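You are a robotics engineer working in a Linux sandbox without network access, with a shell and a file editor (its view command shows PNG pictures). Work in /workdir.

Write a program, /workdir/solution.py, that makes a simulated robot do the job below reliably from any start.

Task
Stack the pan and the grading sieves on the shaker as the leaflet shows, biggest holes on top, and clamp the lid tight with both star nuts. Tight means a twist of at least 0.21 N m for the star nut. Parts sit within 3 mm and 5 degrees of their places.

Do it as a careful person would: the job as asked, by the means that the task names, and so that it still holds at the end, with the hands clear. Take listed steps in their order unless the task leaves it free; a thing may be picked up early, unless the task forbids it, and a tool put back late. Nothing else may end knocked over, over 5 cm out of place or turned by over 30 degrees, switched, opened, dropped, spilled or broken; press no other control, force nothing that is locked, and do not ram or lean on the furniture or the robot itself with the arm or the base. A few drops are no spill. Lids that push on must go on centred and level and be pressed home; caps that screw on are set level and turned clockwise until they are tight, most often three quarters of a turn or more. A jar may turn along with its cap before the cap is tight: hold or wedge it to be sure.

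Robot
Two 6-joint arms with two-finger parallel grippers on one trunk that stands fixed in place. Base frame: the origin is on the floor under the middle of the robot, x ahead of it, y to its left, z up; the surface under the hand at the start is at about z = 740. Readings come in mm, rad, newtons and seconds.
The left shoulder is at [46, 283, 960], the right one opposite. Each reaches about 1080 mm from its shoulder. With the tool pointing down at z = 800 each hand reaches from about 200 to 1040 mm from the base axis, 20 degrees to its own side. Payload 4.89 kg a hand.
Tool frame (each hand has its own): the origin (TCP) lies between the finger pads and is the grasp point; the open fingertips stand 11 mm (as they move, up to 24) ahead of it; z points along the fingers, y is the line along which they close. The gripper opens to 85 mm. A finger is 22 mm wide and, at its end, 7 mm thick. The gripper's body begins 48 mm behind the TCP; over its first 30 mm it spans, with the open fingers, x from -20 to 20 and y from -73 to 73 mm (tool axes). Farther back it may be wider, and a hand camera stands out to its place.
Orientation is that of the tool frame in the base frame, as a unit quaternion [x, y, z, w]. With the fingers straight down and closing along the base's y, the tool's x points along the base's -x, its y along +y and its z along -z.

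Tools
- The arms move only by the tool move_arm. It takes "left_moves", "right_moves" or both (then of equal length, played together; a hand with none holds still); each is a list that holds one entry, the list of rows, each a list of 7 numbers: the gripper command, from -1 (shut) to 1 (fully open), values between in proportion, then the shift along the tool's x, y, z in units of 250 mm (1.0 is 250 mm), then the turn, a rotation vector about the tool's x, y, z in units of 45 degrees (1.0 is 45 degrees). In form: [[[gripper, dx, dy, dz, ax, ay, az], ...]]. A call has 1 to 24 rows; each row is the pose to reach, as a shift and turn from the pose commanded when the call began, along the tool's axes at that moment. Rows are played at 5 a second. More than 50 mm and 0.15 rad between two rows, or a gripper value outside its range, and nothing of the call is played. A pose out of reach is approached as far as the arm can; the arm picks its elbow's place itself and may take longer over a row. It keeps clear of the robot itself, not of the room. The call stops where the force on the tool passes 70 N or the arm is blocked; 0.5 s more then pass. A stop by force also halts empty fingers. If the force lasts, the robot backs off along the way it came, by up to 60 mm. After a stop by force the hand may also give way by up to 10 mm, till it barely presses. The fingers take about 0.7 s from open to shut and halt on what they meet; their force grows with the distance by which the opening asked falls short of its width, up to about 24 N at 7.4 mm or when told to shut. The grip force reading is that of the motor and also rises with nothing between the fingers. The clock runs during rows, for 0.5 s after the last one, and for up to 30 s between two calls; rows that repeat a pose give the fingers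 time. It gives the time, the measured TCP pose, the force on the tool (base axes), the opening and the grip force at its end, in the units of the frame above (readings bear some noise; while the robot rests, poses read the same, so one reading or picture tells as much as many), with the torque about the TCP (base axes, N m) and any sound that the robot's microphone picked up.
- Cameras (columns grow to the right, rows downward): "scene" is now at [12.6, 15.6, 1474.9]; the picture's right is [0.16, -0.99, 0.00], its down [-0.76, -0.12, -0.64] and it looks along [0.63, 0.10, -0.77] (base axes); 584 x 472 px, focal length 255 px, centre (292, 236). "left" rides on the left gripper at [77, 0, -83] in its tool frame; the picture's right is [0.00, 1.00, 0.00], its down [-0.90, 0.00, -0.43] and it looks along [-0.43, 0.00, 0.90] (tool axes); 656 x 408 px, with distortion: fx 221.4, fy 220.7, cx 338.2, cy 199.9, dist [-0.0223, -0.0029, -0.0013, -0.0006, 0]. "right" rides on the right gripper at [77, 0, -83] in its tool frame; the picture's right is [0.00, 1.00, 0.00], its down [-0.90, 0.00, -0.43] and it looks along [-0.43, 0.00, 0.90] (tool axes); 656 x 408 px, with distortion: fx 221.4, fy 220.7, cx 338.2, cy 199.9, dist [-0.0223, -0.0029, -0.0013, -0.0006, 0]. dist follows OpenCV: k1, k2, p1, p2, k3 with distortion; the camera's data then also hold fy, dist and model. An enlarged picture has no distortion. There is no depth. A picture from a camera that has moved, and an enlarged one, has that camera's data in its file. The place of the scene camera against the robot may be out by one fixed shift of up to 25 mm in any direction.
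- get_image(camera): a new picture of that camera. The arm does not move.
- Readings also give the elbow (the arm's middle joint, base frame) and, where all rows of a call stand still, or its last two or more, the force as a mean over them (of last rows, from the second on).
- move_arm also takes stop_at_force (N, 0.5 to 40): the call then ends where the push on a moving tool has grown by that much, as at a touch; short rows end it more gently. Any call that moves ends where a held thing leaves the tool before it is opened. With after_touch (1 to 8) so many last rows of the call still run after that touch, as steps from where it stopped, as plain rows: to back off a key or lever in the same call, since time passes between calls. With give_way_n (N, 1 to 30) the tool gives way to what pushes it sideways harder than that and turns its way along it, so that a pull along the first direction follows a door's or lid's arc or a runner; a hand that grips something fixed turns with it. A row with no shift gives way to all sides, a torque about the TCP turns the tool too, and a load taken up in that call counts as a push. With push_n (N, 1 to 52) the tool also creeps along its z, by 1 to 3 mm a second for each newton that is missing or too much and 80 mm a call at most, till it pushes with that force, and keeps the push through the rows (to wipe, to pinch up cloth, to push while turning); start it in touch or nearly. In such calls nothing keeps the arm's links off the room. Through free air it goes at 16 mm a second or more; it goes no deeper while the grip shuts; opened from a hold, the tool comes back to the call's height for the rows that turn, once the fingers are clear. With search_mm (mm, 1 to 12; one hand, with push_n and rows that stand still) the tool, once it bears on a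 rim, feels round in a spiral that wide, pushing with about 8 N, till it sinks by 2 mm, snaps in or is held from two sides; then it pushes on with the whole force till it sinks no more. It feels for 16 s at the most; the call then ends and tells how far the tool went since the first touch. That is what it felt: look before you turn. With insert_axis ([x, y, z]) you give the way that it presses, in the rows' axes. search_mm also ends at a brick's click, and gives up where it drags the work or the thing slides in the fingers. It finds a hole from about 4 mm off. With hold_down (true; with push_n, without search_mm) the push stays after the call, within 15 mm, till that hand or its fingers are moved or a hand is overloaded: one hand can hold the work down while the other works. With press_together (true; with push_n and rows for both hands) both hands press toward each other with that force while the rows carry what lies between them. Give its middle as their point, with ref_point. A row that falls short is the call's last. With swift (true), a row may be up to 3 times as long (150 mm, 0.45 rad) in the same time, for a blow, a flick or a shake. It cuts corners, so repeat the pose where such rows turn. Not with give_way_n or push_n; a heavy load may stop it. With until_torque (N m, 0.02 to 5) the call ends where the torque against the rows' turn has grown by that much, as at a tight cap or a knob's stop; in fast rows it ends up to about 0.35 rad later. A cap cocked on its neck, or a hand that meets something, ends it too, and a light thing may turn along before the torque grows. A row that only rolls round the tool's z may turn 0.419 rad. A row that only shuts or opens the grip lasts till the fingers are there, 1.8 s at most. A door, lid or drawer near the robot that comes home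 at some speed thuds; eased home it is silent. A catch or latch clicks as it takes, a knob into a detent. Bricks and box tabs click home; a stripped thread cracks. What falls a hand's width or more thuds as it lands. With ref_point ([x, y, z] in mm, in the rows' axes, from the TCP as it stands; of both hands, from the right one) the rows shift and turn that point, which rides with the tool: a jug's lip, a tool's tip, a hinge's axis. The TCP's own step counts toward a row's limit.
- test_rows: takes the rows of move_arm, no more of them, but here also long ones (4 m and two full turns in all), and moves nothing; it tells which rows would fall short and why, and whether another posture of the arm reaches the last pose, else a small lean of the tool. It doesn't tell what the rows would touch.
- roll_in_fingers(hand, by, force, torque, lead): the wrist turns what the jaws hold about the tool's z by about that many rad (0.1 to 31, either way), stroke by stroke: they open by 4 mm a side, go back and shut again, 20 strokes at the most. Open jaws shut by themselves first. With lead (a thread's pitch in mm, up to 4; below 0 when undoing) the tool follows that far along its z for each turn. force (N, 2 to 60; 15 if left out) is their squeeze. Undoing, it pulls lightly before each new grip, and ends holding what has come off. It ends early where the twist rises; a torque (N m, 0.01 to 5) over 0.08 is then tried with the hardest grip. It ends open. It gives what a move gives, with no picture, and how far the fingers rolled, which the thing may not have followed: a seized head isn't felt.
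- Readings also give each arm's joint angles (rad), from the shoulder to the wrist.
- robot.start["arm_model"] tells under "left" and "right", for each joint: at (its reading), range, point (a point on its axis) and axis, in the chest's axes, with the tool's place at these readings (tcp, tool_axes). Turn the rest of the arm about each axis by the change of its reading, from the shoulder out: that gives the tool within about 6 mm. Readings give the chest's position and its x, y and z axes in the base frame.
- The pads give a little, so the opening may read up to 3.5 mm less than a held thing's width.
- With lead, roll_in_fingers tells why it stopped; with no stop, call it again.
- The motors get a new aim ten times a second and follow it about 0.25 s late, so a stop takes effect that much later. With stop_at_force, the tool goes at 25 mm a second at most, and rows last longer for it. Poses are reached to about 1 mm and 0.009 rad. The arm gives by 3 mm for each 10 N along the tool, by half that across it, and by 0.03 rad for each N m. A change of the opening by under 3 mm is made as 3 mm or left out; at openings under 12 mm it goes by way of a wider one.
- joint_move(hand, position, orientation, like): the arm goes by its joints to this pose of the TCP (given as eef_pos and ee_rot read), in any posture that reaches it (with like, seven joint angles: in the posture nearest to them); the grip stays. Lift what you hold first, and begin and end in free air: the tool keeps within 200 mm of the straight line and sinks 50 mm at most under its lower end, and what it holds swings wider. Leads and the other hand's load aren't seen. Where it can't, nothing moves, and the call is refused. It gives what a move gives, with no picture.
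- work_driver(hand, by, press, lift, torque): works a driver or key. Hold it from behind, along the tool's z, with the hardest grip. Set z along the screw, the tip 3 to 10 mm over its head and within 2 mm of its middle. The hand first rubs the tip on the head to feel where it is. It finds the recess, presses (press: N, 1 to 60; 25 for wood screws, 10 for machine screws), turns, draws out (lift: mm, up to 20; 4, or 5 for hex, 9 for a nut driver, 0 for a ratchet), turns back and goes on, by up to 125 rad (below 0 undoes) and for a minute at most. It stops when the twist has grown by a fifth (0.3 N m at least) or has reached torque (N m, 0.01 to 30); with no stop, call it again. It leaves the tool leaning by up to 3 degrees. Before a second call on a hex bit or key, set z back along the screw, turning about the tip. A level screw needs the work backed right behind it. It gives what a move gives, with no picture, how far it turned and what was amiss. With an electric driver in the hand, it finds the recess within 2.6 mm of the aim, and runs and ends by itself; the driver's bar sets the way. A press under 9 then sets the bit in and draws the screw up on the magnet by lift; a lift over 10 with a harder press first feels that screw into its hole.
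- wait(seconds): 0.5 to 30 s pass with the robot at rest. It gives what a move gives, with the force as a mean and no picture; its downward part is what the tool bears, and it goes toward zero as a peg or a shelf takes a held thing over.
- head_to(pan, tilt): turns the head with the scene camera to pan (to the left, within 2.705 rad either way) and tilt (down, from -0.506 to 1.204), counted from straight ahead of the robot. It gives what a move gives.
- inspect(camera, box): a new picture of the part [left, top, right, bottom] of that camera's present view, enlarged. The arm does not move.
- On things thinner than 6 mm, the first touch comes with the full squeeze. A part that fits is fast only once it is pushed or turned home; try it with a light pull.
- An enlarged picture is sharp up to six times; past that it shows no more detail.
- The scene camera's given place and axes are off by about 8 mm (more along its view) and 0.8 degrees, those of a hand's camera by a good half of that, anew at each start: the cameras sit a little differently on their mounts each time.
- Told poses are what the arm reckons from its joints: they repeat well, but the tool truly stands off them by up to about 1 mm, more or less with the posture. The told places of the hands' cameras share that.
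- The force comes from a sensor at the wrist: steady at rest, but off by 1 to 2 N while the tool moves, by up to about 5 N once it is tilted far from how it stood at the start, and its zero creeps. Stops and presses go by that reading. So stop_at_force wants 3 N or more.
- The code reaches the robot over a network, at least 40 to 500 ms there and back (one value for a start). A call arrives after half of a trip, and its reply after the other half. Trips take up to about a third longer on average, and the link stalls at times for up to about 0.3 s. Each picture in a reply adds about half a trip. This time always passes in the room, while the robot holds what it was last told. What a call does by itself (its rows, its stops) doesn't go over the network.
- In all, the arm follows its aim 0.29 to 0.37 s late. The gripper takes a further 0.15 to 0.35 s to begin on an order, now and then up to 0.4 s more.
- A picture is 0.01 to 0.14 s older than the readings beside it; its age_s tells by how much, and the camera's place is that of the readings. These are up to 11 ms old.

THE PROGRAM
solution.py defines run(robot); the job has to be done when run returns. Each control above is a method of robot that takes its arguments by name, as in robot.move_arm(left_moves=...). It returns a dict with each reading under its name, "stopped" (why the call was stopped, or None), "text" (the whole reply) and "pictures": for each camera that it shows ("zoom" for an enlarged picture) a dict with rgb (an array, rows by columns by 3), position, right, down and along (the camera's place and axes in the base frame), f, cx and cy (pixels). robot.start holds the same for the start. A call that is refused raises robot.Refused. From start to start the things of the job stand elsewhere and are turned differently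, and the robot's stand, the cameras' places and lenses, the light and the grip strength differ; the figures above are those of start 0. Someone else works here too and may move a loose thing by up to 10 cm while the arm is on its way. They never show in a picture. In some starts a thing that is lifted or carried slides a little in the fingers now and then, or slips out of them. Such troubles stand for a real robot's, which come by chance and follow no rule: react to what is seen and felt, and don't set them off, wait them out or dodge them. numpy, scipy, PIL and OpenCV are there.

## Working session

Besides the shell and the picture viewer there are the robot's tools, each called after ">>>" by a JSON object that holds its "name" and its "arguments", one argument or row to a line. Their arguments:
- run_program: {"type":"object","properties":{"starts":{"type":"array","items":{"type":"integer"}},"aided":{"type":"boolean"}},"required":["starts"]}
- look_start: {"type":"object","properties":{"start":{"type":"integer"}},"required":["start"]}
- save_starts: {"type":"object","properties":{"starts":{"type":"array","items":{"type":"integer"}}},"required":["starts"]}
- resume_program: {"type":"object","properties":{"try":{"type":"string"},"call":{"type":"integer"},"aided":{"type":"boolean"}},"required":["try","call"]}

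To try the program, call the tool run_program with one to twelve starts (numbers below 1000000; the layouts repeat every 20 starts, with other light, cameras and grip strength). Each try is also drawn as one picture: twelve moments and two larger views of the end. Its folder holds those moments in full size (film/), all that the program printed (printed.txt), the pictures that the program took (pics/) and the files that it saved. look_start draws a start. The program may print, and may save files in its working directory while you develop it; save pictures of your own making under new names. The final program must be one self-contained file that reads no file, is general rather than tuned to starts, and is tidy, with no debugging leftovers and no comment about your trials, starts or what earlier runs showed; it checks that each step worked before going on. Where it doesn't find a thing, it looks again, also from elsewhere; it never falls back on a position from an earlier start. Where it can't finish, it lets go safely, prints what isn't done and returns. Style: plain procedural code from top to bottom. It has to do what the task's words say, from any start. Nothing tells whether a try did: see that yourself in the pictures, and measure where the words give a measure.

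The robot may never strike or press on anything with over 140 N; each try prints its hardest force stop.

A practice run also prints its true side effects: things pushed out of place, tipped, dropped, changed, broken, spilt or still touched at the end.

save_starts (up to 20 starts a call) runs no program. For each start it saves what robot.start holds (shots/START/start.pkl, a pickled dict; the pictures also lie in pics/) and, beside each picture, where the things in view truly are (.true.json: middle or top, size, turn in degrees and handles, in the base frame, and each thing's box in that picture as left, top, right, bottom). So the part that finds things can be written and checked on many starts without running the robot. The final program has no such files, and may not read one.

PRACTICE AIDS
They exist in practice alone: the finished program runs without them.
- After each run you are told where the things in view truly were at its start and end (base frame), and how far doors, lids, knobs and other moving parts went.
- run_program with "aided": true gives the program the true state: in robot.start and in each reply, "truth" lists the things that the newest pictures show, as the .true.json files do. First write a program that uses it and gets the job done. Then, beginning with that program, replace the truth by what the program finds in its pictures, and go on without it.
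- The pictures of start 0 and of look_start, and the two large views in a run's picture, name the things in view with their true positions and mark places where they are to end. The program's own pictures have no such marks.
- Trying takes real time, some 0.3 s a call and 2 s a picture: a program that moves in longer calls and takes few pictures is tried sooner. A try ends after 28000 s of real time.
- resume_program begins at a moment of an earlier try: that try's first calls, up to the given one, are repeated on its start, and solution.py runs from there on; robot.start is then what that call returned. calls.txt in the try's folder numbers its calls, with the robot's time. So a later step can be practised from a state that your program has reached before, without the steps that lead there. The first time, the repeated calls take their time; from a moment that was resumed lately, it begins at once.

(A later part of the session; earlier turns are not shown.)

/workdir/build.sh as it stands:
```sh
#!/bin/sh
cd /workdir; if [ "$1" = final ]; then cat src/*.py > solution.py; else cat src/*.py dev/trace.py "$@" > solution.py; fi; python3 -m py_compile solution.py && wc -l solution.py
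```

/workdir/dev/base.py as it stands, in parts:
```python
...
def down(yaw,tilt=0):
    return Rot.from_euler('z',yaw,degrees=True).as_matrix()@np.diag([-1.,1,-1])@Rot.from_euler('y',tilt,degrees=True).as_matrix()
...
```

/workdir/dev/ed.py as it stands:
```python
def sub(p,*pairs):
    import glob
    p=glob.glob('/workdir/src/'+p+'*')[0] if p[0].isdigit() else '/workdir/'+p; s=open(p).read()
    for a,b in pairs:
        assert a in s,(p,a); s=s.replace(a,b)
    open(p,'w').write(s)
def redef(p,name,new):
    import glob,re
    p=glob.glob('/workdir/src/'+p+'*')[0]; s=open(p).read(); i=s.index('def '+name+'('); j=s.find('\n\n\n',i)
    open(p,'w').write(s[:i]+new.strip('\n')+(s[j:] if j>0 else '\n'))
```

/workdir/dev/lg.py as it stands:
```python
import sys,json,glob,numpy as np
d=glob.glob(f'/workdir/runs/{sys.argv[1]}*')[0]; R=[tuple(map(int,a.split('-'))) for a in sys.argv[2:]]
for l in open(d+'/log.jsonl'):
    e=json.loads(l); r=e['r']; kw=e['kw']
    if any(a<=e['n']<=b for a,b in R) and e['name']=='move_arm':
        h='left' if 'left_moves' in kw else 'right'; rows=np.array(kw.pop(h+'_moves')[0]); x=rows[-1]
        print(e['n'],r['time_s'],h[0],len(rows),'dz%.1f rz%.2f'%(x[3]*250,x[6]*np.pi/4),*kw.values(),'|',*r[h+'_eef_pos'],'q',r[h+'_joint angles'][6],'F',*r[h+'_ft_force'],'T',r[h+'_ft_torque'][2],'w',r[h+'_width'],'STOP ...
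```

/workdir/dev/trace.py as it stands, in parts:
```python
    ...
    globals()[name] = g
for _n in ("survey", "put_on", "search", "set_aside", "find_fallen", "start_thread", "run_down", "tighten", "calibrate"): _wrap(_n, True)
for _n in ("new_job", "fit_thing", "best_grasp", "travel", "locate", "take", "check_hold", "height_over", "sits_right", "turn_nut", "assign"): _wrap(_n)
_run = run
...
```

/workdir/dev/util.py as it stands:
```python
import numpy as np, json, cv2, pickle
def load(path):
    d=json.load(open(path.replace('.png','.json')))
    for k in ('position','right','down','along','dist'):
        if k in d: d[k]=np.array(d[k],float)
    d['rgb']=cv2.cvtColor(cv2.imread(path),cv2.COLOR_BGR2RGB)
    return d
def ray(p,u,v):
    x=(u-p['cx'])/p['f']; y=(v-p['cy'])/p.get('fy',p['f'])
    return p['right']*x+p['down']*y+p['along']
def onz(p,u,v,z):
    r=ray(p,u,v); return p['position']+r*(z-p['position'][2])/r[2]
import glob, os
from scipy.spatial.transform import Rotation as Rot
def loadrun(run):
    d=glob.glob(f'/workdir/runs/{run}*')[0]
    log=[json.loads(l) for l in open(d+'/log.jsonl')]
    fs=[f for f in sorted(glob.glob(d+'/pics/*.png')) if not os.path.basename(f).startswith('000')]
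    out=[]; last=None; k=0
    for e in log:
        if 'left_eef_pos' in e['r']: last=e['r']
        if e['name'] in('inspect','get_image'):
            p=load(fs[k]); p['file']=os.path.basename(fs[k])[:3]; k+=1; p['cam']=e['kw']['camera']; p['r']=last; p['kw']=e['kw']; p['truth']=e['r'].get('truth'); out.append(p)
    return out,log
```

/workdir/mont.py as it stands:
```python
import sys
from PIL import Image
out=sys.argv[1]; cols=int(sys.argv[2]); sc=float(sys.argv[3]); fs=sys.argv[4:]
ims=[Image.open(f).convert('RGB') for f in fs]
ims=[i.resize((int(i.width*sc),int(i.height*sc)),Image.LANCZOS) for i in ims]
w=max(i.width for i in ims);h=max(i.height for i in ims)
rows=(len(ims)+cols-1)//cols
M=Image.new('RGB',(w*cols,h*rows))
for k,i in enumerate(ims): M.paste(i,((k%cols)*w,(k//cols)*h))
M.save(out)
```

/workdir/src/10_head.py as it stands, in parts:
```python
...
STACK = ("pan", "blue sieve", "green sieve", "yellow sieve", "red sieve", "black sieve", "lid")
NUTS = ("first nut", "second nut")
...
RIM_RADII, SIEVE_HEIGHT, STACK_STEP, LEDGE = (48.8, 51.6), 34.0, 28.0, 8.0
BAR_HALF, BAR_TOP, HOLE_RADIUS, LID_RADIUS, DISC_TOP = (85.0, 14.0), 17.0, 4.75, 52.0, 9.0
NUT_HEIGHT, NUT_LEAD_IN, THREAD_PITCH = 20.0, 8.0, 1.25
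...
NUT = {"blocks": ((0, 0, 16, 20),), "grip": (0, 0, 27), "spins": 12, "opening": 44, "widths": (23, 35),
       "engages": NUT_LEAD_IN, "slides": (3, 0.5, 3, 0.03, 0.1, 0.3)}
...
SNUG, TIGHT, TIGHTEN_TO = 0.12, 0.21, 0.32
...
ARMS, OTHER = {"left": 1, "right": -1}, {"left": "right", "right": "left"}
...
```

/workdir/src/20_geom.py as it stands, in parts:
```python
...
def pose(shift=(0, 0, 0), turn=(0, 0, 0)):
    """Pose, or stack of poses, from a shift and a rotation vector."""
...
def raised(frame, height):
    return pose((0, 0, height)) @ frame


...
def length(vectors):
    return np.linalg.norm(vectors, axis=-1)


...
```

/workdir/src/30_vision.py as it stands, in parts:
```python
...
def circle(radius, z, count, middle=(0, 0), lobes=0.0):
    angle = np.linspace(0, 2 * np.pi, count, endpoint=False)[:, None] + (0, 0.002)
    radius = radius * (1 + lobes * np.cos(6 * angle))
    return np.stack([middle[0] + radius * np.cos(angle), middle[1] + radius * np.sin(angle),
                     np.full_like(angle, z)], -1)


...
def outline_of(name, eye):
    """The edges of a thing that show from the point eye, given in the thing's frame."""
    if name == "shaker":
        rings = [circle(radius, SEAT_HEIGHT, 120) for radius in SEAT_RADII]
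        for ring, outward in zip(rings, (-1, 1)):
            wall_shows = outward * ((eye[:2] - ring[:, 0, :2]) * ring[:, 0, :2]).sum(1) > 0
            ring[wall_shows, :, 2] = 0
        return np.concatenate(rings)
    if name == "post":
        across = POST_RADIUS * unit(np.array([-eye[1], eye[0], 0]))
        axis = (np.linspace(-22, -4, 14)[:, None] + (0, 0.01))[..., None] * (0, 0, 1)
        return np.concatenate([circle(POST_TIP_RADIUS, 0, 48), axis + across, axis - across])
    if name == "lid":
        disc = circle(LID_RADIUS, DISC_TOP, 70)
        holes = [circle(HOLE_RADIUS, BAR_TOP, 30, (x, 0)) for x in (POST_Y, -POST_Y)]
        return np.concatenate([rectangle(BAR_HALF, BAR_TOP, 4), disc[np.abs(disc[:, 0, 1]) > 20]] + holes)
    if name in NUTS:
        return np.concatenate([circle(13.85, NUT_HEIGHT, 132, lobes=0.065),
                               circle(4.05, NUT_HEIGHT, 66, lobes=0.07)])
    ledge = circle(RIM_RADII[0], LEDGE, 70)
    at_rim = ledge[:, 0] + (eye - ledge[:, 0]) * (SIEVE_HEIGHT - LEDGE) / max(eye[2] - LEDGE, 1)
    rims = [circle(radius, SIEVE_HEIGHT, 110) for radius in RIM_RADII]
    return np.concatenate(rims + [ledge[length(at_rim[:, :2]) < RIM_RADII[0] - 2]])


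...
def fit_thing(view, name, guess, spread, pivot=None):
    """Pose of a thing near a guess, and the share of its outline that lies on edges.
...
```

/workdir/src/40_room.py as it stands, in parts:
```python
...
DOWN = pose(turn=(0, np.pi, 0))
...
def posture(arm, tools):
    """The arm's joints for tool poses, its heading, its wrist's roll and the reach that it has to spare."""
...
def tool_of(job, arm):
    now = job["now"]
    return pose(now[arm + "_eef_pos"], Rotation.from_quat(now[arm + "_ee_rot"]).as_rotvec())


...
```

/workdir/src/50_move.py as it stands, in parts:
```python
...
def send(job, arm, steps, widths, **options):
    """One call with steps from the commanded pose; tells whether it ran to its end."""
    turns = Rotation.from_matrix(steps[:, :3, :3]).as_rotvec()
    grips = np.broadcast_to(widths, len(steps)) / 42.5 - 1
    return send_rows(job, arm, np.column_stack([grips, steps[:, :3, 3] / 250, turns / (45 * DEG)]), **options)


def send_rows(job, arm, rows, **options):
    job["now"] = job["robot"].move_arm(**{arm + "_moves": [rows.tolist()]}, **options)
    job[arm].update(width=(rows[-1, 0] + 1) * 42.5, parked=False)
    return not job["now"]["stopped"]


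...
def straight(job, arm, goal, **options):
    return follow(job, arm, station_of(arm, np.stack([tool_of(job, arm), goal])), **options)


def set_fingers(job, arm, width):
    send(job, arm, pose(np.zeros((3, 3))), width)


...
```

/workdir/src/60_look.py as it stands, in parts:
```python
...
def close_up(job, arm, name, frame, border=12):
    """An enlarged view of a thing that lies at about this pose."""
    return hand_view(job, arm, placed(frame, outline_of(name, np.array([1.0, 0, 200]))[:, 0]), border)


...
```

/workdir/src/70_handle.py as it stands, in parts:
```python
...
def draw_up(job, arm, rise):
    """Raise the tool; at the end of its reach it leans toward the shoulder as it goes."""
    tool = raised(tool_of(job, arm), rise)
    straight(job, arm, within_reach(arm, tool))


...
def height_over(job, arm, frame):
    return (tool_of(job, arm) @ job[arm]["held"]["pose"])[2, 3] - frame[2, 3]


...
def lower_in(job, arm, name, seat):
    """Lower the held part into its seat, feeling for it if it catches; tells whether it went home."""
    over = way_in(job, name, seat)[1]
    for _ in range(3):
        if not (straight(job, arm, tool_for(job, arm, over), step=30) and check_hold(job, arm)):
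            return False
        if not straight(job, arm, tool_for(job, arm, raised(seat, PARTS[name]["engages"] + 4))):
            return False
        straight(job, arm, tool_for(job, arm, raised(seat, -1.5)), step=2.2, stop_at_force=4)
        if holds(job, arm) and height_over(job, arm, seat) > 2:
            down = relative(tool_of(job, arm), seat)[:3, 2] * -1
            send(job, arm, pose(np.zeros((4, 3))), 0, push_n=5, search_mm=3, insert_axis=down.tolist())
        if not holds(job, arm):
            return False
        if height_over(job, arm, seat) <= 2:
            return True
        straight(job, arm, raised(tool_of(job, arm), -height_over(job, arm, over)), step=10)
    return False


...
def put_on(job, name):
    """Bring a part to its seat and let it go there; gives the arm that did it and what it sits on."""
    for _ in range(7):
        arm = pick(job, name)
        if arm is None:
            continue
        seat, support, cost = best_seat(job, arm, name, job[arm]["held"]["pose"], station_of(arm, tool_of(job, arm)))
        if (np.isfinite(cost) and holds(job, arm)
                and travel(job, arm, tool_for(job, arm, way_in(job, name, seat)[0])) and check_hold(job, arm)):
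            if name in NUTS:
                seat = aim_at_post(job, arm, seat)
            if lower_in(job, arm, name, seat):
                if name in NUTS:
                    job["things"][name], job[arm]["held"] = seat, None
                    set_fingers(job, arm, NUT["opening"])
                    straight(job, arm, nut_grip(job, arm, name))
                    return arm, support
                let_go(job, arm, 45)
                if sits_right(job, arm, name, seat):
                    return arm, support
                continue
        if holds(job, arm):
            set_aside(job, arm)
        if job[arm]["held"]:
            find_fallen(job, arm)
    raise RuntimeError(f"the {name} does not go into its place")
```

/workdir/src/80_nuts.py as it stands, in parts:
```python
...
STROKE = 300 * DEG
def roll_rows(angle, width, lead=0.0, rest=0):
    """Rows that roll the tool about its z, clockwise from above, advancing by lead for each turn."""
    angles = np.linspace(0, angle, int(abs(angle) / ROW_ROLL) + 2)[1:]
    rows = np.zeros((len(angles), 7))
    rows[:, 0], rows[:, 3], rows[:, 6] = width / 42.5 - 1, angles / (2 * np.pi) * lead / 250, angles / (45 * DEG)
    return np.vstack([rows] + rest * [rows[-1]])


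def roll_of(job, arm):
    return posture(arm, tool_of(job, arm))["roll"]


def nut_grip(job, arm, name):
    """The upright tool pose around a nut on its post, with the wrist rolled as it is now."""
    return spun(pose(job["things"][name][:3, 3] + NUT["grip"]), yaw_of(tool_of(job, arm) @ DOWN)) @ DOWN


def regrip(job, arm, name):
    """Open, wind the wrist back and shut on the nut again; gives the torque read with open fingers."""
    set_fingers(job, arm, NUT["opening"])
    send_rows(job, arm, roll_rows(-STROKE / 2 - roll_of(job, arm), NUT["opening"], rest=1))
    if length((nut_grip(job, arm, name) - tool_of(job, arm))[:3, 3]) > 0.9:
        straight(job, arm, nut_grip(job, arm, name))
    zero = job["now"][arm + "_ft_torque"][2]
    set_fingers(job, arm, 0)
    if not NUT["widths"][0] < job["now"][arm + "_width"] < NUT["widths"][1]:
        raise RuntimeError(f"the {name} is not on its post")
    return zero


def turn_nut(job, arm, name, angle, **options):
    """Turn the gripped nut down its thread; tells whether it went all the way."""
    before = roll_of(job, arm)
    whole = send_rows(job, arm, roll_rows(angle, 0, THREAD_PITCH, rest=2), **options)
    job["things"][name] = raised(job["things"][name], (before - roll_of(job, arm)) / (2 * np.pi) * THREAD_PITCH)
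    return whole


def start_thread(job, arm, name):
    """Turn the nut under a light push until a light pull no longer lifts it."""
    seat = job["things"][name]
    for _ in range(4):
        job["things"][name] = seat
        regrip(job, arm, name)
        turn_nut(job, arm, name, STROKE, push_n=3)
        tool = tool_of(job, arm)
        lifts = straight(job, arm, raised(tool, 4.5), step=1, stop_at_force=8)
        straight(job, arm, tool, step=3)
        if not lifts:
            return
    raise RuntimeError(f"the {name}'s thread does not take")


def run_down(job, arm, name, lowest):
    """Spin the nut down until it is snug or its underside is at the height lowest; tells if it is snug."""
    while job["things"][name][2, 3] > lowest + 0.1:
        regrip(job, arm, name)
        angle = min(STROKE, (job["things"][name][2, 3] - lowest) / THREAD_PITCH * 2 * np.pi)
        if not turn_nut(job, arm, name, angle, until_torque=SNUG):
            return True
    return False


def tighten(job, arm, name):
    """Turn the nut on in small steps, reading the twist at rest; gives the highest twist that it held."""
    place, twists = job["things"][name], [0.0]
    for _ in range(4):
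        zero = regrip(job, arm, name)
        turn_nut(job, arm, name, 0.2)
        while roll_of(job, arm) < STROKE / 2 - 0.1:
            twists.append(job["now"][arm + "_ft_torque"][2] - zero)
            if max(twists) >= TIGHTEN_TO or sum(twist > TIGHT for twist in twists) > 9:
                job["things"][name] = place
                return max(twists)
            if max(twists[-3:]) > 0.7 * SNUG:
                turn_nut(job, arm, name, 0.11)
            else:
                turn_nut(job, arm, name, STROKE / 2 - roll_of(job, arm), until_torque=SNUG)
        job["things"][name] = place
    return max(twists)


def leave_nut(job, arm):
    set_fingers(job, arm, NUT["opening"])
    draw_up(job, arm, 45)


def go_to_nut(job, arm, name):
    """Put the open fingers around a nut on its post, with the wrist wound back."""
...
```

```bash
cd /workdir/dev && python3 - <<'E'
from ed import *
sub('30',("circle(13.85, NUT_HEIGHT, 132, lobes=0.065)","circle(13.55, NUT_HEIGHT, 132, lobes=0.07)"),("circle(4.05, NUT_HEIGHT","circle(3.97, NUT_HEIGHT"))
sub('70',("height_over(job, arm, seat) > 2:","height_over(job, arm, seat) > 3:"),("height_over(job, arm, seat) <= 2:","height_over(job, arm, seat) <= 3:"),
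("""                    set_fingers(job, arm, NUT["opening"])
                    straight(job, arm, nut_grip(job, arm, name))
""","""                    set_fingers(job, arm, NUT["opening"])
                    straight(job, arm, nut_grip(job, arm, name))
"""))
redef('80','regrip','''
def regrip(job, arm, name):
    """Open, wind the wrist back and shut on the nut again; gives the torque read with open fingers."""
    back = roll_rows(-STROKE / 2 - roll_of(job, arm), NUT["opening"], rest=1)
    send_rows(job, arm, np.vstack([roll_rows(0, NUT["opening"]), back]))
    off = (nut_grip(job, arm, name) - tool_of(job, arm))[:3, 3]
    if length(off * (1, 1, 0.5)) > 1.2:
        straight(job, arm, nut_grip(job, arm, name))
    zero = job["now"][arm + "_ft_torque"][2]
    set_fingers(job, arm, 0)
    if not NUT["widths"][0] < job["now"][arm + "_width"] < NUT["widths"][1]:
        raise RuntimeError(f"the {name} is not on its post")
    return zero
''')
redef('80','start_thread','''
def start_thread(job, arm, name):
    """Turn the nut under a light push until a light pull no longer lifts it."""
    seat, pull = job["things"][name], np.outer((0.5, 1, 1), (0, 0, -4))
    for _ in range(4):
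        job["things"][name] = seat
        regrip(job, arm, name)
        turn_nut(job, arm, name, STROKE, push_n=3)
        before = tool_of(job, arm)
        send(job, arm, pose(pull), 0)
        rise = (tool_of(job, arm) - before)[2, 3]
        send(job, arm, pose(-pull), 0)
        if rise < 2:
            return
    raise RuntimeError(f"the {name}'s thread does not take")
''')
redef('80','run_down','''
def run_down(job, arm, name, lowest):
    """Spin the nut down until it is snug or its underside is at the height lowest."""
    for _ in range(12):
        angle = (job["things"][name][2, 3] - lowest) / THREAD_PITCH * 2 * np.pi
        if angle < 0.5:
            return
        regrip(job, arm, name)
        if not turn_nut(job, arm, name, min(angle, STROKE), until_torque=SNUG):
            return
''')
redef('80','tighten','''
def tighten(job, arm, name):
    """Turn the nut on step by step, reading the twist at rest; gives the highest twist that it held.

    The fingers ride over the lobes of a tight nut, so that the twist rises and falls.
    """
    place, twists = job["things"][name], []
    for _ in range(6):
        zero = regrip(job, arm, name)
        for _ in range(30):
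            step = 0.8 if len(twists) > 2 and max(twists[-3:]) < 0.6 * SNUG else 0.2
            if roll_of(job, arm) + step > STROKE / 2:
                break
            turn_nut(job, arm, name, step)
            twists.append(job["now"][arm + "_ft_torque"][2] - zero)
            if twists[-1] >= TIGHTEN_TO or sum(twist > TIGHT + 0.03 for twist in twists) > 11:
                job["things"][name] = place
                return max(twists)
    return max(twists)
''')
redef('80','leave_nut','''
def leave_nut(job, arm, name):
    """Take the hand off a nut and look how far over the lid's bar it stands; gives that gap."""
    set_fingers(job, arm, NUT["opening"])
    draw_up(job, arm, 45)
    guess = job["things"][name]
    frame, quality = fit_thing(close_up(job, arm, name, guess), name, guess, (0.6, 0.6, 4, 0.01, 0.01, 0.3))
    if quality > 0.5:
        job["things"][name] = raised(guess, (frame - guess)[2, 3])
    return job["things"][name][2, 3] - bar_height(job, arm)
''')
redef('80','clamp','''
def bar_height(job, arm):
    return job[arm]["shaker"][2, 3] + STACK_STEP * STACK.index("lid") + BAR_TOP


def clamp(job):
    """Screw both nuts down. The first stops just short of the lid, as one nut alone would tip it."""
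    arms = {}
    for name in NUTS:
        arm, post = put_on(job, name)
        arms[name] = arm
        job["done"] += [name, post]
        start_thread(job, arm, name)
        if name == NUTS[0]:
            run_down(job, arm, name, bar_height(job, arm) + 1.0)
        else:
            run_down(job, arm, name, bar_height(job, arm) - 1.0)
            tighten(job, arm, name)
        leave_nut(job, arm, name)
    for name in NUTS:
        go_to_nut(job, arms[name], name)
        twist = tighten(job, arms[name], name)
        if leave_nut(job, arms[name], name) > 4:
            raise RuntimeError(f"the {name} sticks above the lid")
        job["twists"][name] = twist
''')
sub('dev/trace.py',('"sits_right", "turn_nut"','"sits_right", "leave_nut", "turn_nut"'))
E
cd .. && ./build.sh
```

```text
1346 solution.py
```

>>> {"name": "run_program", "arguments": {
  "starts": [1,3,4,11],
  "aided": true
}}

```text
start 1: the program ran to its end; ended at 605 s after 302 calls; force stops 0; side effects: none; picture: runs/012_start1/film.png
truly, at the start (base frame, mm): catch pan middle [709.0, -103.0, 757.0], turned 56.0 degrees; grading sieve middle [785.0, 357.0, 757.0], turned -167.0 degrees; grading sieve middle [538.0, -91.0, 757.0], turned -29.0 degrees; grading sieve middle [646.0, 518.0, 757.0], turned 19.0 degrees; grading sieve middle [879.0, -147.0, 757.0], turned 140.0 degrees; grading sieve middle [516.0, 304.0, 757.0], turned -124.0 degrees; clamp lid middle [806.0, 544.0, 760.0], turned -75.0 degrees; star nut middle [856.0, 261.0, 750.0], turned -108.0 degrees; star nut middle [856.0, 131.0, 750.0], turned -47.0 degrees
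truly, at the end (base frame, mm): catch pan middle [720.0, 140.0, 801.0], turned 84.0 degrees; grading sieve middle [720.0, 140.0, 829.0], turned 179.0 degrees; grading sieve middle [719.0, 140.0, 857.0], turned 1.0 degrees; grading sieve middle [719.0, 140.0, 885.0], turned -40.0 degrees; grading sieve middle [719.0, 140.0, 913.0], turned 155.0 degrees; grading sieve middle [719.0, 140.0, 941.0], turned -155.0 degrees; clamp lid middle [720.0, 140.0, 973.0], turned -90.0 degrees; star nut middle [720.0, 210.0, 980.0], turned -170.0 degrees; star nut middle [720.0, 70.0, 980.0], turned -37.0 degrees
The first nut holds 0.37 N m.
The second nut holds 0.49 N m.
real 998 s, cpu 30 s

start 3: the program ran to its end; ended at 259 s after 150 calls; force stops 0; side effects: none; picture: runs/012_start3/film.png
truly, at the start (base frame, mm): catch pan middle [587.0, -323.0, 757.0], turned -89.0 degrees; grading sieve middle [1015.0, -21.0, 757.0], turned -124.0 degrees; grading sieve middle [689.0, -167.0, 757.0], turned -34.0 degrees; grading sieve middle [720.0, 391.0, 757.0], turned -2.0 degrees; grading sieve middle [916.0, -414.0, 757.0], turned 73.0 degrees; grading sieve middle [734.0, 245.0, 757.0], turned -125.0 degrees; clamp lid middle [926.0, 381.0, 760.0], turned -14.0 degrees; star nut middle [896.0, -109.0, 750.0], turned 75.0 degrees; star nut middle [828.0, -206.0, 750.0], turned 143.0 degrees
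truly, at the end (base frame, mm): catch pan middle [819.0, 40.0, 801.0], turned -30.0 degrees; grading sieve middle [819.0, 40.0, 829.0], turned -112.0 degrees; grading sieve middle [819.0, 40.0, 857.0], turned -3.0 degrees; grading sieve middle [819.0, 40.0, 885.0], turned 13.0 degrees; grading sieve middle [819.0, 40.0, 913.0], turned 88.0 degrees; grading sieve middle [820.0, 40.0, 941.0], turned -154.0 degrees; clamp lid middle [821.0, 40.0, 973.0], turned -90.0 degrees; star nut middle [828.0, -206.0, 750.0], turned 143.0 degrees
Stopped: no hand can take the first nut where it lies
Not done: the first nut is not in its place.
Not done: the second nut is not in its place.
real 382 s, cpu 23 s

start 4: the program ran to its end; ended at 488 s after 238 calls; force stops 0; side effects: none; picture: runs/012_start4/film.png
truly, at the start (base frame, mm): catch pan middle [608.0, -362.0, 757.0], turned -168.0 degrees; grading sieve middle [727.0, 261.0, 757.0], turned -25.0 degrees; grading sieve middle [588.0, -109.0, 757.0], turned 162.0 degrees; grading sieve middle [466.0, 397.0, 757.0], turned -127.0 degrees; grading sieve middle [888.0, -29.0, 757.0], turned 119.0 degrees; grading sieve middle [519.0, 132.0, 757.0], turned 95.0 degrees; clamp lid middle [751.0, 411.0, 760.0], turned -8.0 degrees; star nut middle [525.0, 2.0, 750.0], turned 108.0 degrees; star nut middle [764.0, 70.0, 750.0], turned -119.0 degrees
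truly, at the end (base frame, mm): catch pan middle [670.0, 90.0, 801.0], turned -109.0 degrees; grading sieve middle [669.0, 91.0, 829.0], turned -11.0 degrees; grading sieve middle [669.0, 91.0, 857.0], turned -164.0 degrees; grading sieve middle [669.0, 90.0, 885.0], turned -174.0 degrees; grading sieve middle [669.0, 90.0, 913.0], turned 163.0 degrees; grading sieve middle [670.0, 90.0, 941.0], turned 79.0 degrees; clamp lid middle [670.0, 89.0, 973.0], turned -91.0 degrees; star nut middle [670.0, 20.0, 980.0], turned -121.0 degrees; star nut middle [764.0, 70.0, 750.0], turned -119.0 degrees
Stopped: the second nut does not go into its place
Not done: the first nut is not tight.
Not done: the second nut is not in its place.
real 884 s, cpu 28 s

start 11: the program ran to its end; ended at 573 s after 298 calls; force stops 0; side effects: none; picture: runs/012_start11/film.png
truly, at the start (base frame, mm): catch pan middle [608.0, -300.0, 757.0], turned -59.0 degrees; grading sieve middle [525.0, 100.0, 757.0], turned -27.0 degrees; grading sieve middle [538.0, -62.0, 757.0], turned 38.0 degrees; grading sieve middle [457.0, 365.0, 757.0], turned -175.0 degrees; grading sieve middle [799.0, -163.0, 757.0], turned -86.0 degrees; grading sieve middle [886.0, 147.0, 757.0], turned 177.0 degrees; clamp lid middle [773.0, 465.0, 760.0], turned 75.0 degrees; star nut middle [646.0, -154.0, 750.0], turned 175.0 degrees
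truly, at the end (base frame, mm): catch pan middle [721.0, 89.0, 801.0], turned -9.0 degrees; grading sieve middle [721.0, 89.0, 829.0], turned -44.0 degrees; grading sieve middle [720.0, 90.0, 857.0], turned 69.0 degrees; grading sieve middle [721.0, 90.0, 885.0], turned 115.0 degrees; grading sieve middle [721.0, 89.0, 913.0], turned -55.0 degrees; grading sieve middle [721.0, 90.0, 941.0], turned 121.0 degrees; clamp lid middle [720.0, 90.0, 973.0], turned 90.0 degrees; star nut middle [720.0, 20.0, 980.0], turned -172.0 degrees; star nut middle [720.0, 160.0, 980.0], turned 127.0 degrees
The first nut holds 0.40 N m.
The second nut holds 0.33 N m.
real 966 s, cpu 30 s
```

```bash
cd /workdir; grep -n "survey ()" runs/012_start3/trace.txt | cut -c1-500; sed -n '/put_on ( first nut)/,$p' runs/012_start3/trace.txt | cut -c1-200; echo; grep -n "survey ()" runs/012_start4/trace.txt | cut -c1-500;  sed -n '/put_on ( second nut)/,$p' runs/012_start4/trace.txt | cut -c1-200 | head -40
```

```text
2:   0.0 #0 > survey ()
32:  56.5 #33 survey () -> None {'blue sieve': '[1018.5  -26.1]', 'green sieve': '[ 688.5 -167.1]', 'yellow sieve': '[709.5 393.9]', 'pan': '[ 586.5 -332.1]', 'black sieve': '[733.5 249.9]', 'red sieve': '[ 922.5 -425.1]', 'lid': '[922.5 384.9]', 'first nut': '[ 892.5 -107.1]', 'second nut': '[ 826.5 -209.1]'} cpu 11.2
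 254.8 #149 > put_on ( first nut)

2:   0.0 #0 > survey ()
32:  64.8 #33 survey () -> None {'red sieve': '[891.5 -30.2]', 'green sieve': '[ 585.5 -111.2]', 'yellow sieve': '[465.5 401.8]', 'blue sieve': '[738.5 263.8]', 'pan': '[ 597.5 -369.2]', 'black sieve': '[519.5 134.8]', 'lid': '[759.5 413.8]', 'first nut': '[516.5  -0.2]', 'second nut': '[762.5  68.8]'} cpu 10.8
 427.0 #195 > put_on ( second nut)
 427.0 #195  best_grasp ( second nut) -> (left <[769.8  73.  768.4] y30.0 t32.0>)  
 433.6 #196  travel ( left <[769.8  73.  838.4] y30.0 t32.0> 44) -> True  
 433.6 #197  assign () -> (second nut) [('second nut', 0.3)] 
 433.6 #198  fit_thing (second nut) -> (<[763.3  69.4 740.5] y0.9 t0.0> 1.00) TRUE [764.0, 70.0] [740.0, 760.0] y-119.0 t0 
 433.6 #198  locate ( left second nut) -> True  
 433.6 #198  best_grasp ( second nut) -> (left <[770.5  73.7 769.9] y30.9 t32.0>)  
 436.4 #200  ! stopped stopped in row 3 (left hand): the force on the tool changed by as much as was asked; the c
 439.2 #201  take ( left second nut <[770.5  73.7 769.9] y30.9 t32.0>) -> False z 840.2 F [-0.2, -0.9, 0.2] T -0.03 w 44.5 0.0 
 439.2 #201  best_grasp ( second nut) -> (left <[770.5  73.7 769.9] y30.9 t32.0>)  
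 440.8 #202  travel ( left <[770.5  73.7 839.9] y30.9 t32.0> 44) -> True  
 440.8 #203  assign () -> (second nut) [('second nut', 0.32)] 
 440.8 #204  fit_thing (second nut) -> (<[763.5  69.3 740.7] y0.8 t0.0> 1.00) TRUE [764.0, 70.0] [740.0, 760.0] y-119.0 t0 
 440.8 #204  locate ( left second nut) -> True  
 440.8 #204  best_grasp ( second nut) -> (left <[770.8  73.7 770.1] y30.8 t32.0>)  
 443.6 #206  ! stopped stopped in row 3 (left hand): the force on the tool changed by as much as was asked; the c
 446.5 #207  take ( left second nut <[770.8  73.7 770.1] y30.8 t32.0>) -> False z 840.4 F [-0.9, -1.6, -0.3] T -0.05 w 44.5 0.1 
 446.5 #207  best_grasp ( second nut) -> (left <[770.8  73.7 770.1] y30.8 t32.0>)  
 448.0 #208  travel ( left <[770.8  73.7 840.1] y30.8 t32.0> 44) -> True  
 448.0 #209  assign () -> (second nut) [('second nut', 0.31)] 
 448.0 #210  fit_thing (second nut) -> (<[763.3  69.5 740.4] y0.8 t0.0> 1.00) TRUE [764.0, 70.0] [740.0, 760.0] y-119.0 t0 
 448.0 #210  locate ( left second nut) -> True  
 448.0 #210  best_grasp ( second nut) -> (left <[770.6  73.8 769.7] y30.8 t32.0>)  
 450.8 #212  ! stopped stopped in row 3 (left hand): the force on the tool changed by as much as was asked; the c
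 453.8 #213  take ( left second nut <[770.6  73.8 769.7] y30.8 t32.0>) -> False z 839.7 F [-0.5, -1.1, 0.5] T -0.05 w 44.5 0.1 
 453.8 #213  best_grasp ( second nut) -> (left <[770.6  73.8 769.7] y30.8 t32.0>)  
 455.3 #214  travel ( left <[770.6  73.8 839.7] y30.8 t32.0> 44) -> True  
 455.3 #215  assign () -> (second nut) [('second nut', 0.33)] 
 455.3 #216  fit_thing (second nut) -> (<[763.3  69.5 740.6] y0.9 t0.0> 1.00) TRUE [764.0, 70.0] [740.0, 760.0] y-119.0 t0 
 455.3 #216  locate ( left second nut) -> True  
 455.3 #216  best_grasp ( second nut) -> (left <[770.6  73.8 769.9] y30.9 t32.0>)  
 458.1 #218  ! stopped stopped in row 3 (left hand): the force on the tool changed by as much as was asked; the c
 460.9 #219  take ( left second nut <[770.6  73.8 769.9] y30.9 t32.0>) -> False z 840.2 F [-0.7, -1.4, 0.2] T -0.04 w 44.5 0.0 
 460.9 #219  best_grasp ( second nut) -> (left <[770.6  73.8 769.9] y30.9 t32.0>)  
 462.4 #220  travel ( left <[770.6  73.8 839.9] y30.9 t32.0> 44) -> True  
 462.4 #221  assign () -> (second nut) [('second nut', 0.3)] 
 462.4 #222  fit_thing (second nut) -> (<[763.4  69.3 740.6] y0.9 t0.0> 1.00) TRUE [764.0, 70.0] [740.0, 760.0] y-119.0 t0 
 462.4 #222  locate ( left second nut) -> True  
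 462.4 #222  best_grasp ( second nut) -> (left <[770.7  73.7 769.9] y30.9 t32.0>)  
 465.2 #224  ! stopped stopped in row 3 (left hand): the force on the tool changed by as much as was asked; the c
```

```bash
cd /workdir && python3 dev/lg.py 012_start4 196-207; ls runs/012_start4/pics/*.png | tail -22 | head -10 | xargs -n1 basename | tr '\n' ' '; ls runs/012_start4/film; python3 - <<'E'
import json
for l in open('/workdir/runs/012_start4/log.jsonl'):
    e=json.loads(l)
    if e['n']==200: print(e['r']['text'][:1800])
E
```

```text
196 433.6 l 23 dz202.5 rz-2.02 | 769.3 74.0 838.6 q 0.62 F -1.0 -2.2 -0.4 T -0.06 w 44.5 
199 436.4 l 3 dz32.3 rz-0.01 | 770.6 73.3 799.4 q 0.637 F -0.9 -1.9 -0.3 T -0.09 w 44.5 
200 437.7 l 8 dz25.0 rz0.00 5 | 770.9 73.0 796.4 q 0.637 F -0.7 -1.9 1.5 T -0.07 w 44.5 STOP
201 439.2 l 3 dz-36.8 rz0.01 | 770.0 73.8 840.2 q 0.625 F -0.2 -0.9 0.2 T -0.03 w 44.5 
202 440.8 l 3 dz0.1 rz-0.01 | 770.8 73.9 839.6 q 0.637 F -1.0 -1.2 0.0 T -0.04 w 44.5 
205 443.6 l 3 dz33.6 rz0.01 | 770.8 73.9 800.0 q 0.628 F -0.6 -1.9 0.0 T -0.07 w 44.5 
206 445.0 l 8 dz25.5 rz-0.00 5 | 771.4 73.9 796.0 q 0.628 F 0.1 -2.1 0.0 T -0.1 w 44.5 STOP
207 446.5 l 3 dz-37.1 rz-0.00 | 770.2 74.1 840.4 q 0.63 F -0.9 -1.6 -0.3 T -0.05 w 44.5 
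179_zoom.png 187_zoom.png 189_left.png 190_zoom.png 197_zoom.png 198_zoom.png 200_zoom.png 234_zoom.png 236_left.png 237_zoom.png 00_0s.png
01_28s.png
02_54s.png
03_80s.png
04_104s.png
05_130s.png
06_154s.png
07_210s.png
08_261s.png
09_329s.png
10_412s.png
11_488s.png
time_s: 437.7
left_eef_pos: [770.9, 73.0, 796.4]
left_ee_rot: [-0.258, 0.926, -0.072, -0.267]
left_ft_force: [-0.7, -1.9, 1.5]
left_ft_torque: [0.24, -0.13, -0.07]
left_width: 44.5
left_finger_force: 0.2
left_joint angles: [0.175, 1.141, 0.0, 0.667, 1.365, 1.218, 0.637]
left_elbow: [439.1, 346.0, 1137.0]
right_eef_pos: [389.4, -479.6, 1059.6]
right_ee_rot: [0.001, 1.0, 0.002, -0.004]
right_ft_force: [-0.5, 0.8, 0.1]
right_ft_torque: [-0.11, -0.08, -0.02]
right_width: 22.0
right_finger_force: 0.1
right_joint angles: [-0.59, -0.44, 0.0, 2.119, 1.67, 1.571, -0.588]
right_elbow: [-86.9, -313.0, 1344.0]
left joints allow a turn about the tool's z of: [3.665, -2.269]
chest position: [-0.3, -0.0, 960.0]
chest axes: [[1.0, 0.0, 0.0], [0.0, 1.0, 0.0], [0.0, 0.0, 1.0]]
head pan, tilt: [0.063, 0.853]
stopped in row 3 (left hand): the force on the tool changed by as much as was asked; the commanded pose now lies on the row's line, as far along as the tool got
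```

View /workdir/runs/012_start4/film.png

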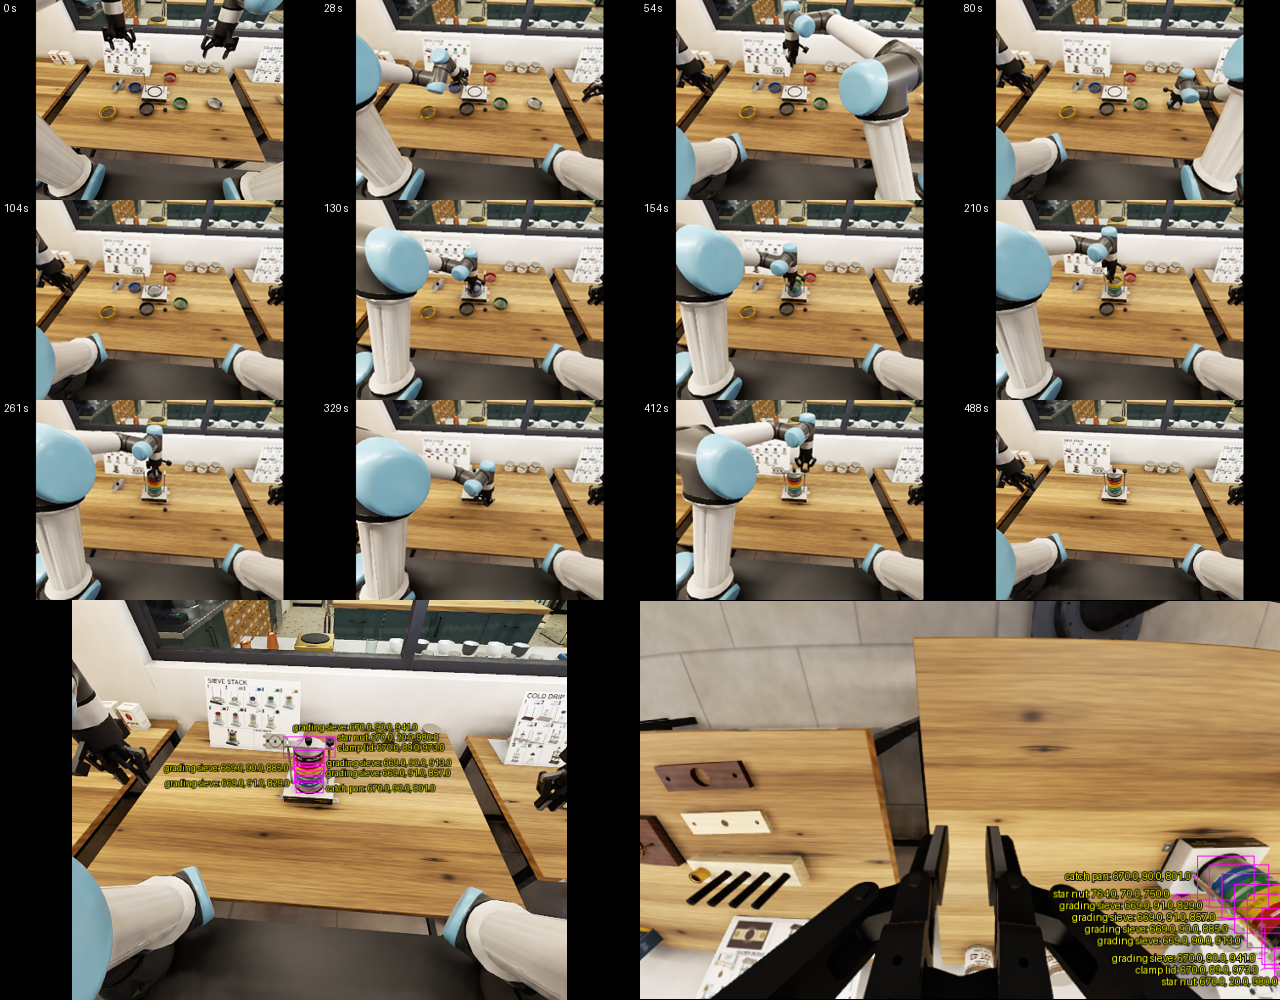

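```bash
cd /workdir && python3 mont.py /tmp/a.png 2 1.2 runs/012_start4/pics/236_left.png runs/012_start4/pics/237_zoom.png
```

```text
(no output)
```

View /tmp/a.png

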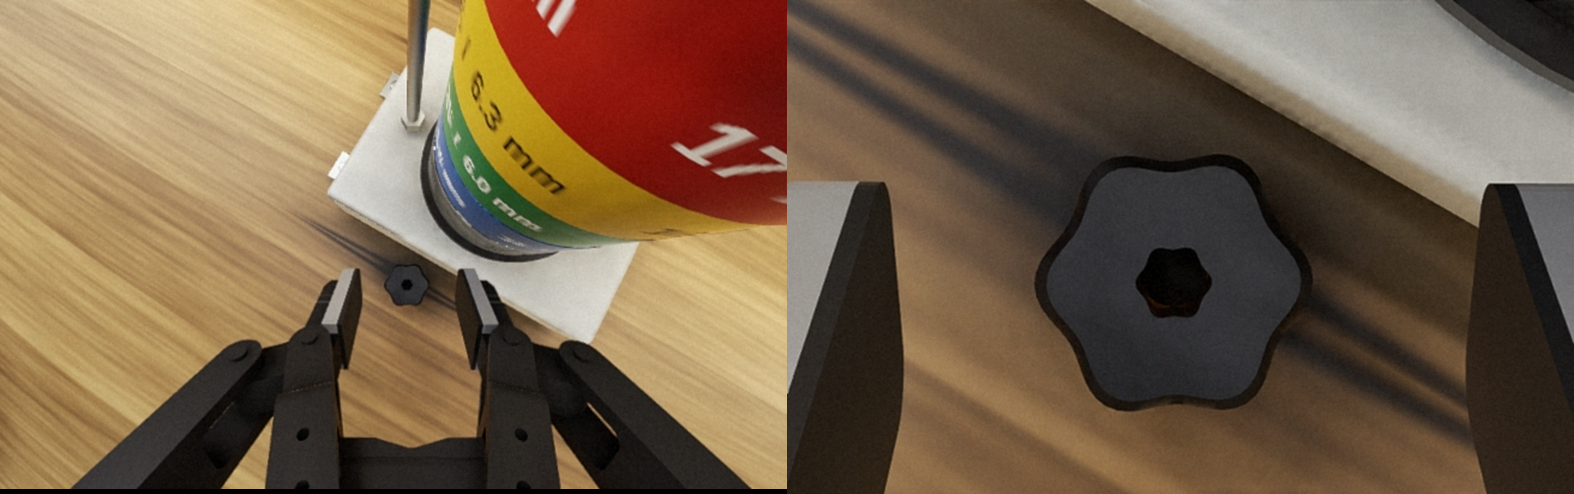

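```bash
cd /workdir && grep -E "calibrate \(|sits_right|set_aside|! " runs/012_start3/trace.txt | cut -c1-210; cat > /tmp/t.py <<'E'
import sys; sys.path.insert(0,'/workdir/dev')
from data import *
for arm in ARMS:
  for y in (110,-30):
    for z in (998,1004,1026,1049):
        t=pose((820,y,z))@DOWN
        print(arm,y,z,posture(arm,t)['spare'].round(1),end=' | ')
    print()
E
python3 /tmp/t.py; for s in 1 11; do grep -E "survey \(\) ->|search|set_aside|! |leave_nut|tighten.*->|start_thread.*->|run_down.*->|height_over" runs/012_start$s/trace.txt | cut -c1-150 | uniq; done
```

```text
   5.1 #4  > calibrate ( left)
  28.1 #18  calibrate ( left) -> ( ) bias [0.1 0.3 0.4] corr [-0.4  0.6 -0.2] [ 5.6 -1.5  2.4] shaker <[820.3  39.4 784.5] y-0.2 t0.0> cpu 3.4
  28.1 #18  > calibrate ( right)
  56.5 #33  calibrate ( right) -> ( ) bias [-1.5 -0.3  0.4] corr [-3.1 -0.5 -2.9] [ 1.9  3.7 -8.6] shaker <[818.5  39.9 783.3] y-0.1 t0.0> cpu 3.3
  80.2 #46  ! stopped stopped in row 6 (right hand): the force on the tool changed by as much as was asked; the 
  82.0 #47  ! stopped stopped in row 4 (right hand): it sank and bears again, or is held from two sides; the com
  82.0 #47  ! text ["right joints allow a turn about the tool's z of: [1.222, -4.712]", 'the right tool went since the first touch: [1.9, 0.1, -5.9]', 'stopped in row 4 (right hand): it sank and bears again, or
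  89.5 #50  sits_right ( right pan <[818.5  39.9 783.3] y59.8 t0.0>) -> True  
 116.8 #66  sits_right ( right blue sieve <[818.5  39.9 811.3] y14.8 t0.0>) -> True  
 139.9 #82  sits_right ( right green sieve <[818.5  39.9 839.3] y29.8 t0.0>) -> True  
 167.9 #99  sits_right ( left yellow sieve <[820.3  39.4 868.5] y14.7 t0.0>) -> True  
 197.6 #116  sits_right ( right red sieve <[818.5  39.9 895.3] y14.8 t0.0>) -> True  
 226.4 #133  sits_right ( left black sieve <[820.3  39.4 924.5] y-30.3 t0.0>) -> True  
 248.1 #146  ! stopped stopped in row 15 (left hand): the force on the tool changed by as much as was asked; the 
 254.8 #149  sits_right ( left lid <[820.3  39.4 952.5] y89.7 t0.0>) -> True  
left 110 998 52.0 | left 110 1004 49.8 | left 110 1026 41.3 | left 110 1049 31.8 | 
left -30 998 -7.2 | left -30 1004 -9.2 | left -30 1026 -17.1 | left -30 1049 -25.9 | 
right 110 998 -48.5 | right 110 1004 -50.4 | right 110 1026 -58.0 | right 110 1049 -66.3 | 
right -30 998 20.4 | right -30 1004 18.3 | right -30 1026 10.1 | right -30 1049 1.0 | 
  62.3 #33 survey () -> None {'green sieve': '[535.6 -93.9]', 'yellow sieve': '[646.6 524.1]', 'blue sieve': '[790.6 365.1]', 'black sieve': '[514.6 3
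  87.6 #46  ! stopped stopped in row 7 (right hand): the force on the tool changed by as much as was asked; the 
  89.7 #46  height_over ( right <[719.6 140.1 783.6] y30.0 t0.0>) -> 1.86  
 118.8 #63  ! stopped stopped in row 8 (left hand): the force on the tool changed by as much as was asked; the c
 121.2 #63  height_over ( left <[720.1 140.5 811.6] y-15.1 t0.0>) -> 0.37  
 135.3 #73  ! stopped stopped in row 6 (left hand): the held thing left the tool; the commanded pose is now the 
 162.0 #90  height_over ( left <[720.1 140.5 839.6] y29.9 t0.0>) -> -0.56  
 188.8 #106  height_over ( left <[720.1 140.5 867.6] y-60.1 t0.0>) -> -0.14  
 220.1 #123  height_over ( right <[719.6 140.1 895.6] y15.0 t0.0>) -> -0.11  
 245.8 #139  height_over ( right <[719.6 140.1 923.6] y-30.0 t0.0>) -> -0.60  
 280.0 #159  ! stopped stopped in row 15 (left hand): the force on the tool changed by as much as was asked; the 
 283.7 #159  height_over ( left <[720.1 140.5 951.6] y89.9 t0.0>) -> 0.92  
 300.9 #169  > set_aside ( left)
 308.1 #173   ! stopped stopped in row 7 (left hand): the force on the tool changed by as much as was asked; the c
 313.6 #175  set_aside ( left) -> None  
 332.0 #189  ! stopped stopped in row 8 (left hand): the force on the tool changed by as much as was asked; the c
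 334.2 #189  height_over ( left <[720.   70.5 976.6] y30.0 t0.0>) -> 0.68  
 349.8 #196 start_thread ( left first nut) -> None  
 417.1 #214 run_down ( left first nut 969.58) -> None  
 420.8 #217 leave_nut ( left first nut) -> 1.38  
 442.4 #231  ! stopped stopped in row 7 (left hand): the force on the tool changed by as much as was asked; the c
 444.6 #231  height_over ( left <[720.  210.7 976.6] y-0.1 t0.0>) -> 0.87  
 460.2 #238 start_thread ( left second nut) -> None  
 530.0 #259  ! stopped stopped in row 5 (left hand): the torque grew by the amount asked; the commanded pose is n
 531.7 #259 run_down ( left second nut 967.58) -> None  
 542.3 #265 tighten ( left second nut) -> 0.33  
 545.6 #268 leave_nut ( left second nut) -> 0.47  
 572.8 #285 tighten ( left first nut) -> 0.37  
 576.3 #288 leave_nut ( left first nut) -> 0.88  
 596.5 #298 tighten ( left second nut) -> 0.49  
 600.0 #301 leave_nut ( left second nut) -> 1.09  
  58.1 #33 survey () -> None {'green sieve': '[537.  -62.5]', 'black sieve': '[888.  147.5]', 'yellow sieve': '[444.  369.5]', 'blue sieve': '[522.   
  75.5 #41  ! stopped stopped in row 4 (right hand): the held thing left the tool; the commanded pose is now the
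  98.1 #58  ! stopped stopped in row 8 (right hand): the force on the tool changed by as much as was asked; the 
 100.8 #58  height_over ( right <[721.   90.5 784.4] y45.1 t0.0>) -> 0.27  
 121.0 #74  ! stopped stopped in row 8 (right hand): the force on the tool changed by as much as was asked; the 
 123.3 #74  height_over ( right <[721.   90.5 812.4] y-14.9 t0.0>) -> 0.17  
 143.9 #90  ! stopped stopped in row 8 (right hand): the force on the tool changed by as much as was asked; the 
 146.5 #90  height_over ( right <[721.   90.5 840.4] y30.1 t0.0>) -> 0.01  
 161.9 #101  ! stopped stopped in row 9 (right hand): the held thing left the tool; the commanded pose is now the
 187.2 #118  height_over ( right <[721.   90.5 868.4] y-29.9 t0.0>) -> 0.50  
 211.8 #134  height_over ( right <[721.   90.5 896.4] y30.1 t0.0>) -> -0.13  
 242.6 #151  height_over ( left <[720.5  89.5 923.9] y-60.0 t0.0>) -> -0.20  
 271.4 #170  ! stopped stopped in row 16 (left hand): the force on the tool changed by as much as was asked; the 
 275.5 #170  height_over ( left <[720.5  89.5 951.9] y90.0 t0.0>) -> 0.20  
 302.9 #188  ! stopped stopped in row 8 (right hand): the force on the tool changed by as much as was asked; the 
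 305.1 #188  height_over ( right <[720.5  20.4 977.4] y0.1 t0.0>) -> -0.18  
 318.6 #195 start_thread ( right first nut) -> None  
 382.0 #213 run_down ( right first nut 970.43) -> None  
 385.1 #216 leave_nut ( right first nut) -> 1.08  
 409.6 #231  ! stopped stopped in row 7 (left hand): the force on the tool changed by as much as was asked; the c
 411.7 #231  height_over ( left <[720.2 160.1 976.9] y0.0 t0.0>) -> 0.26  
 427.0 #238 start_thread ( left second nut) -> None  
 499.5 #259  ! stopped stopped in row 4 (left hand): the torque grew by the amount asked; the commanded pose is n
 501.4 #259 run_down ( left second nut 967.90) -> None  
 510.6 #265 tighten ( left second nut) -> 0.43  
 513.6 #268 leave_nut ( left second nut) -> 0.40  
 543.6 #284 tighten ( right first nut) -> 0.40  
 546.7 #287 leave_nut ( right first nut) -> 0.26  
 564.2 #294 tighten ( left second nut) -> 0.33  
 567.7 #297 leave_nut ( left second nut) -> 0.02  
```

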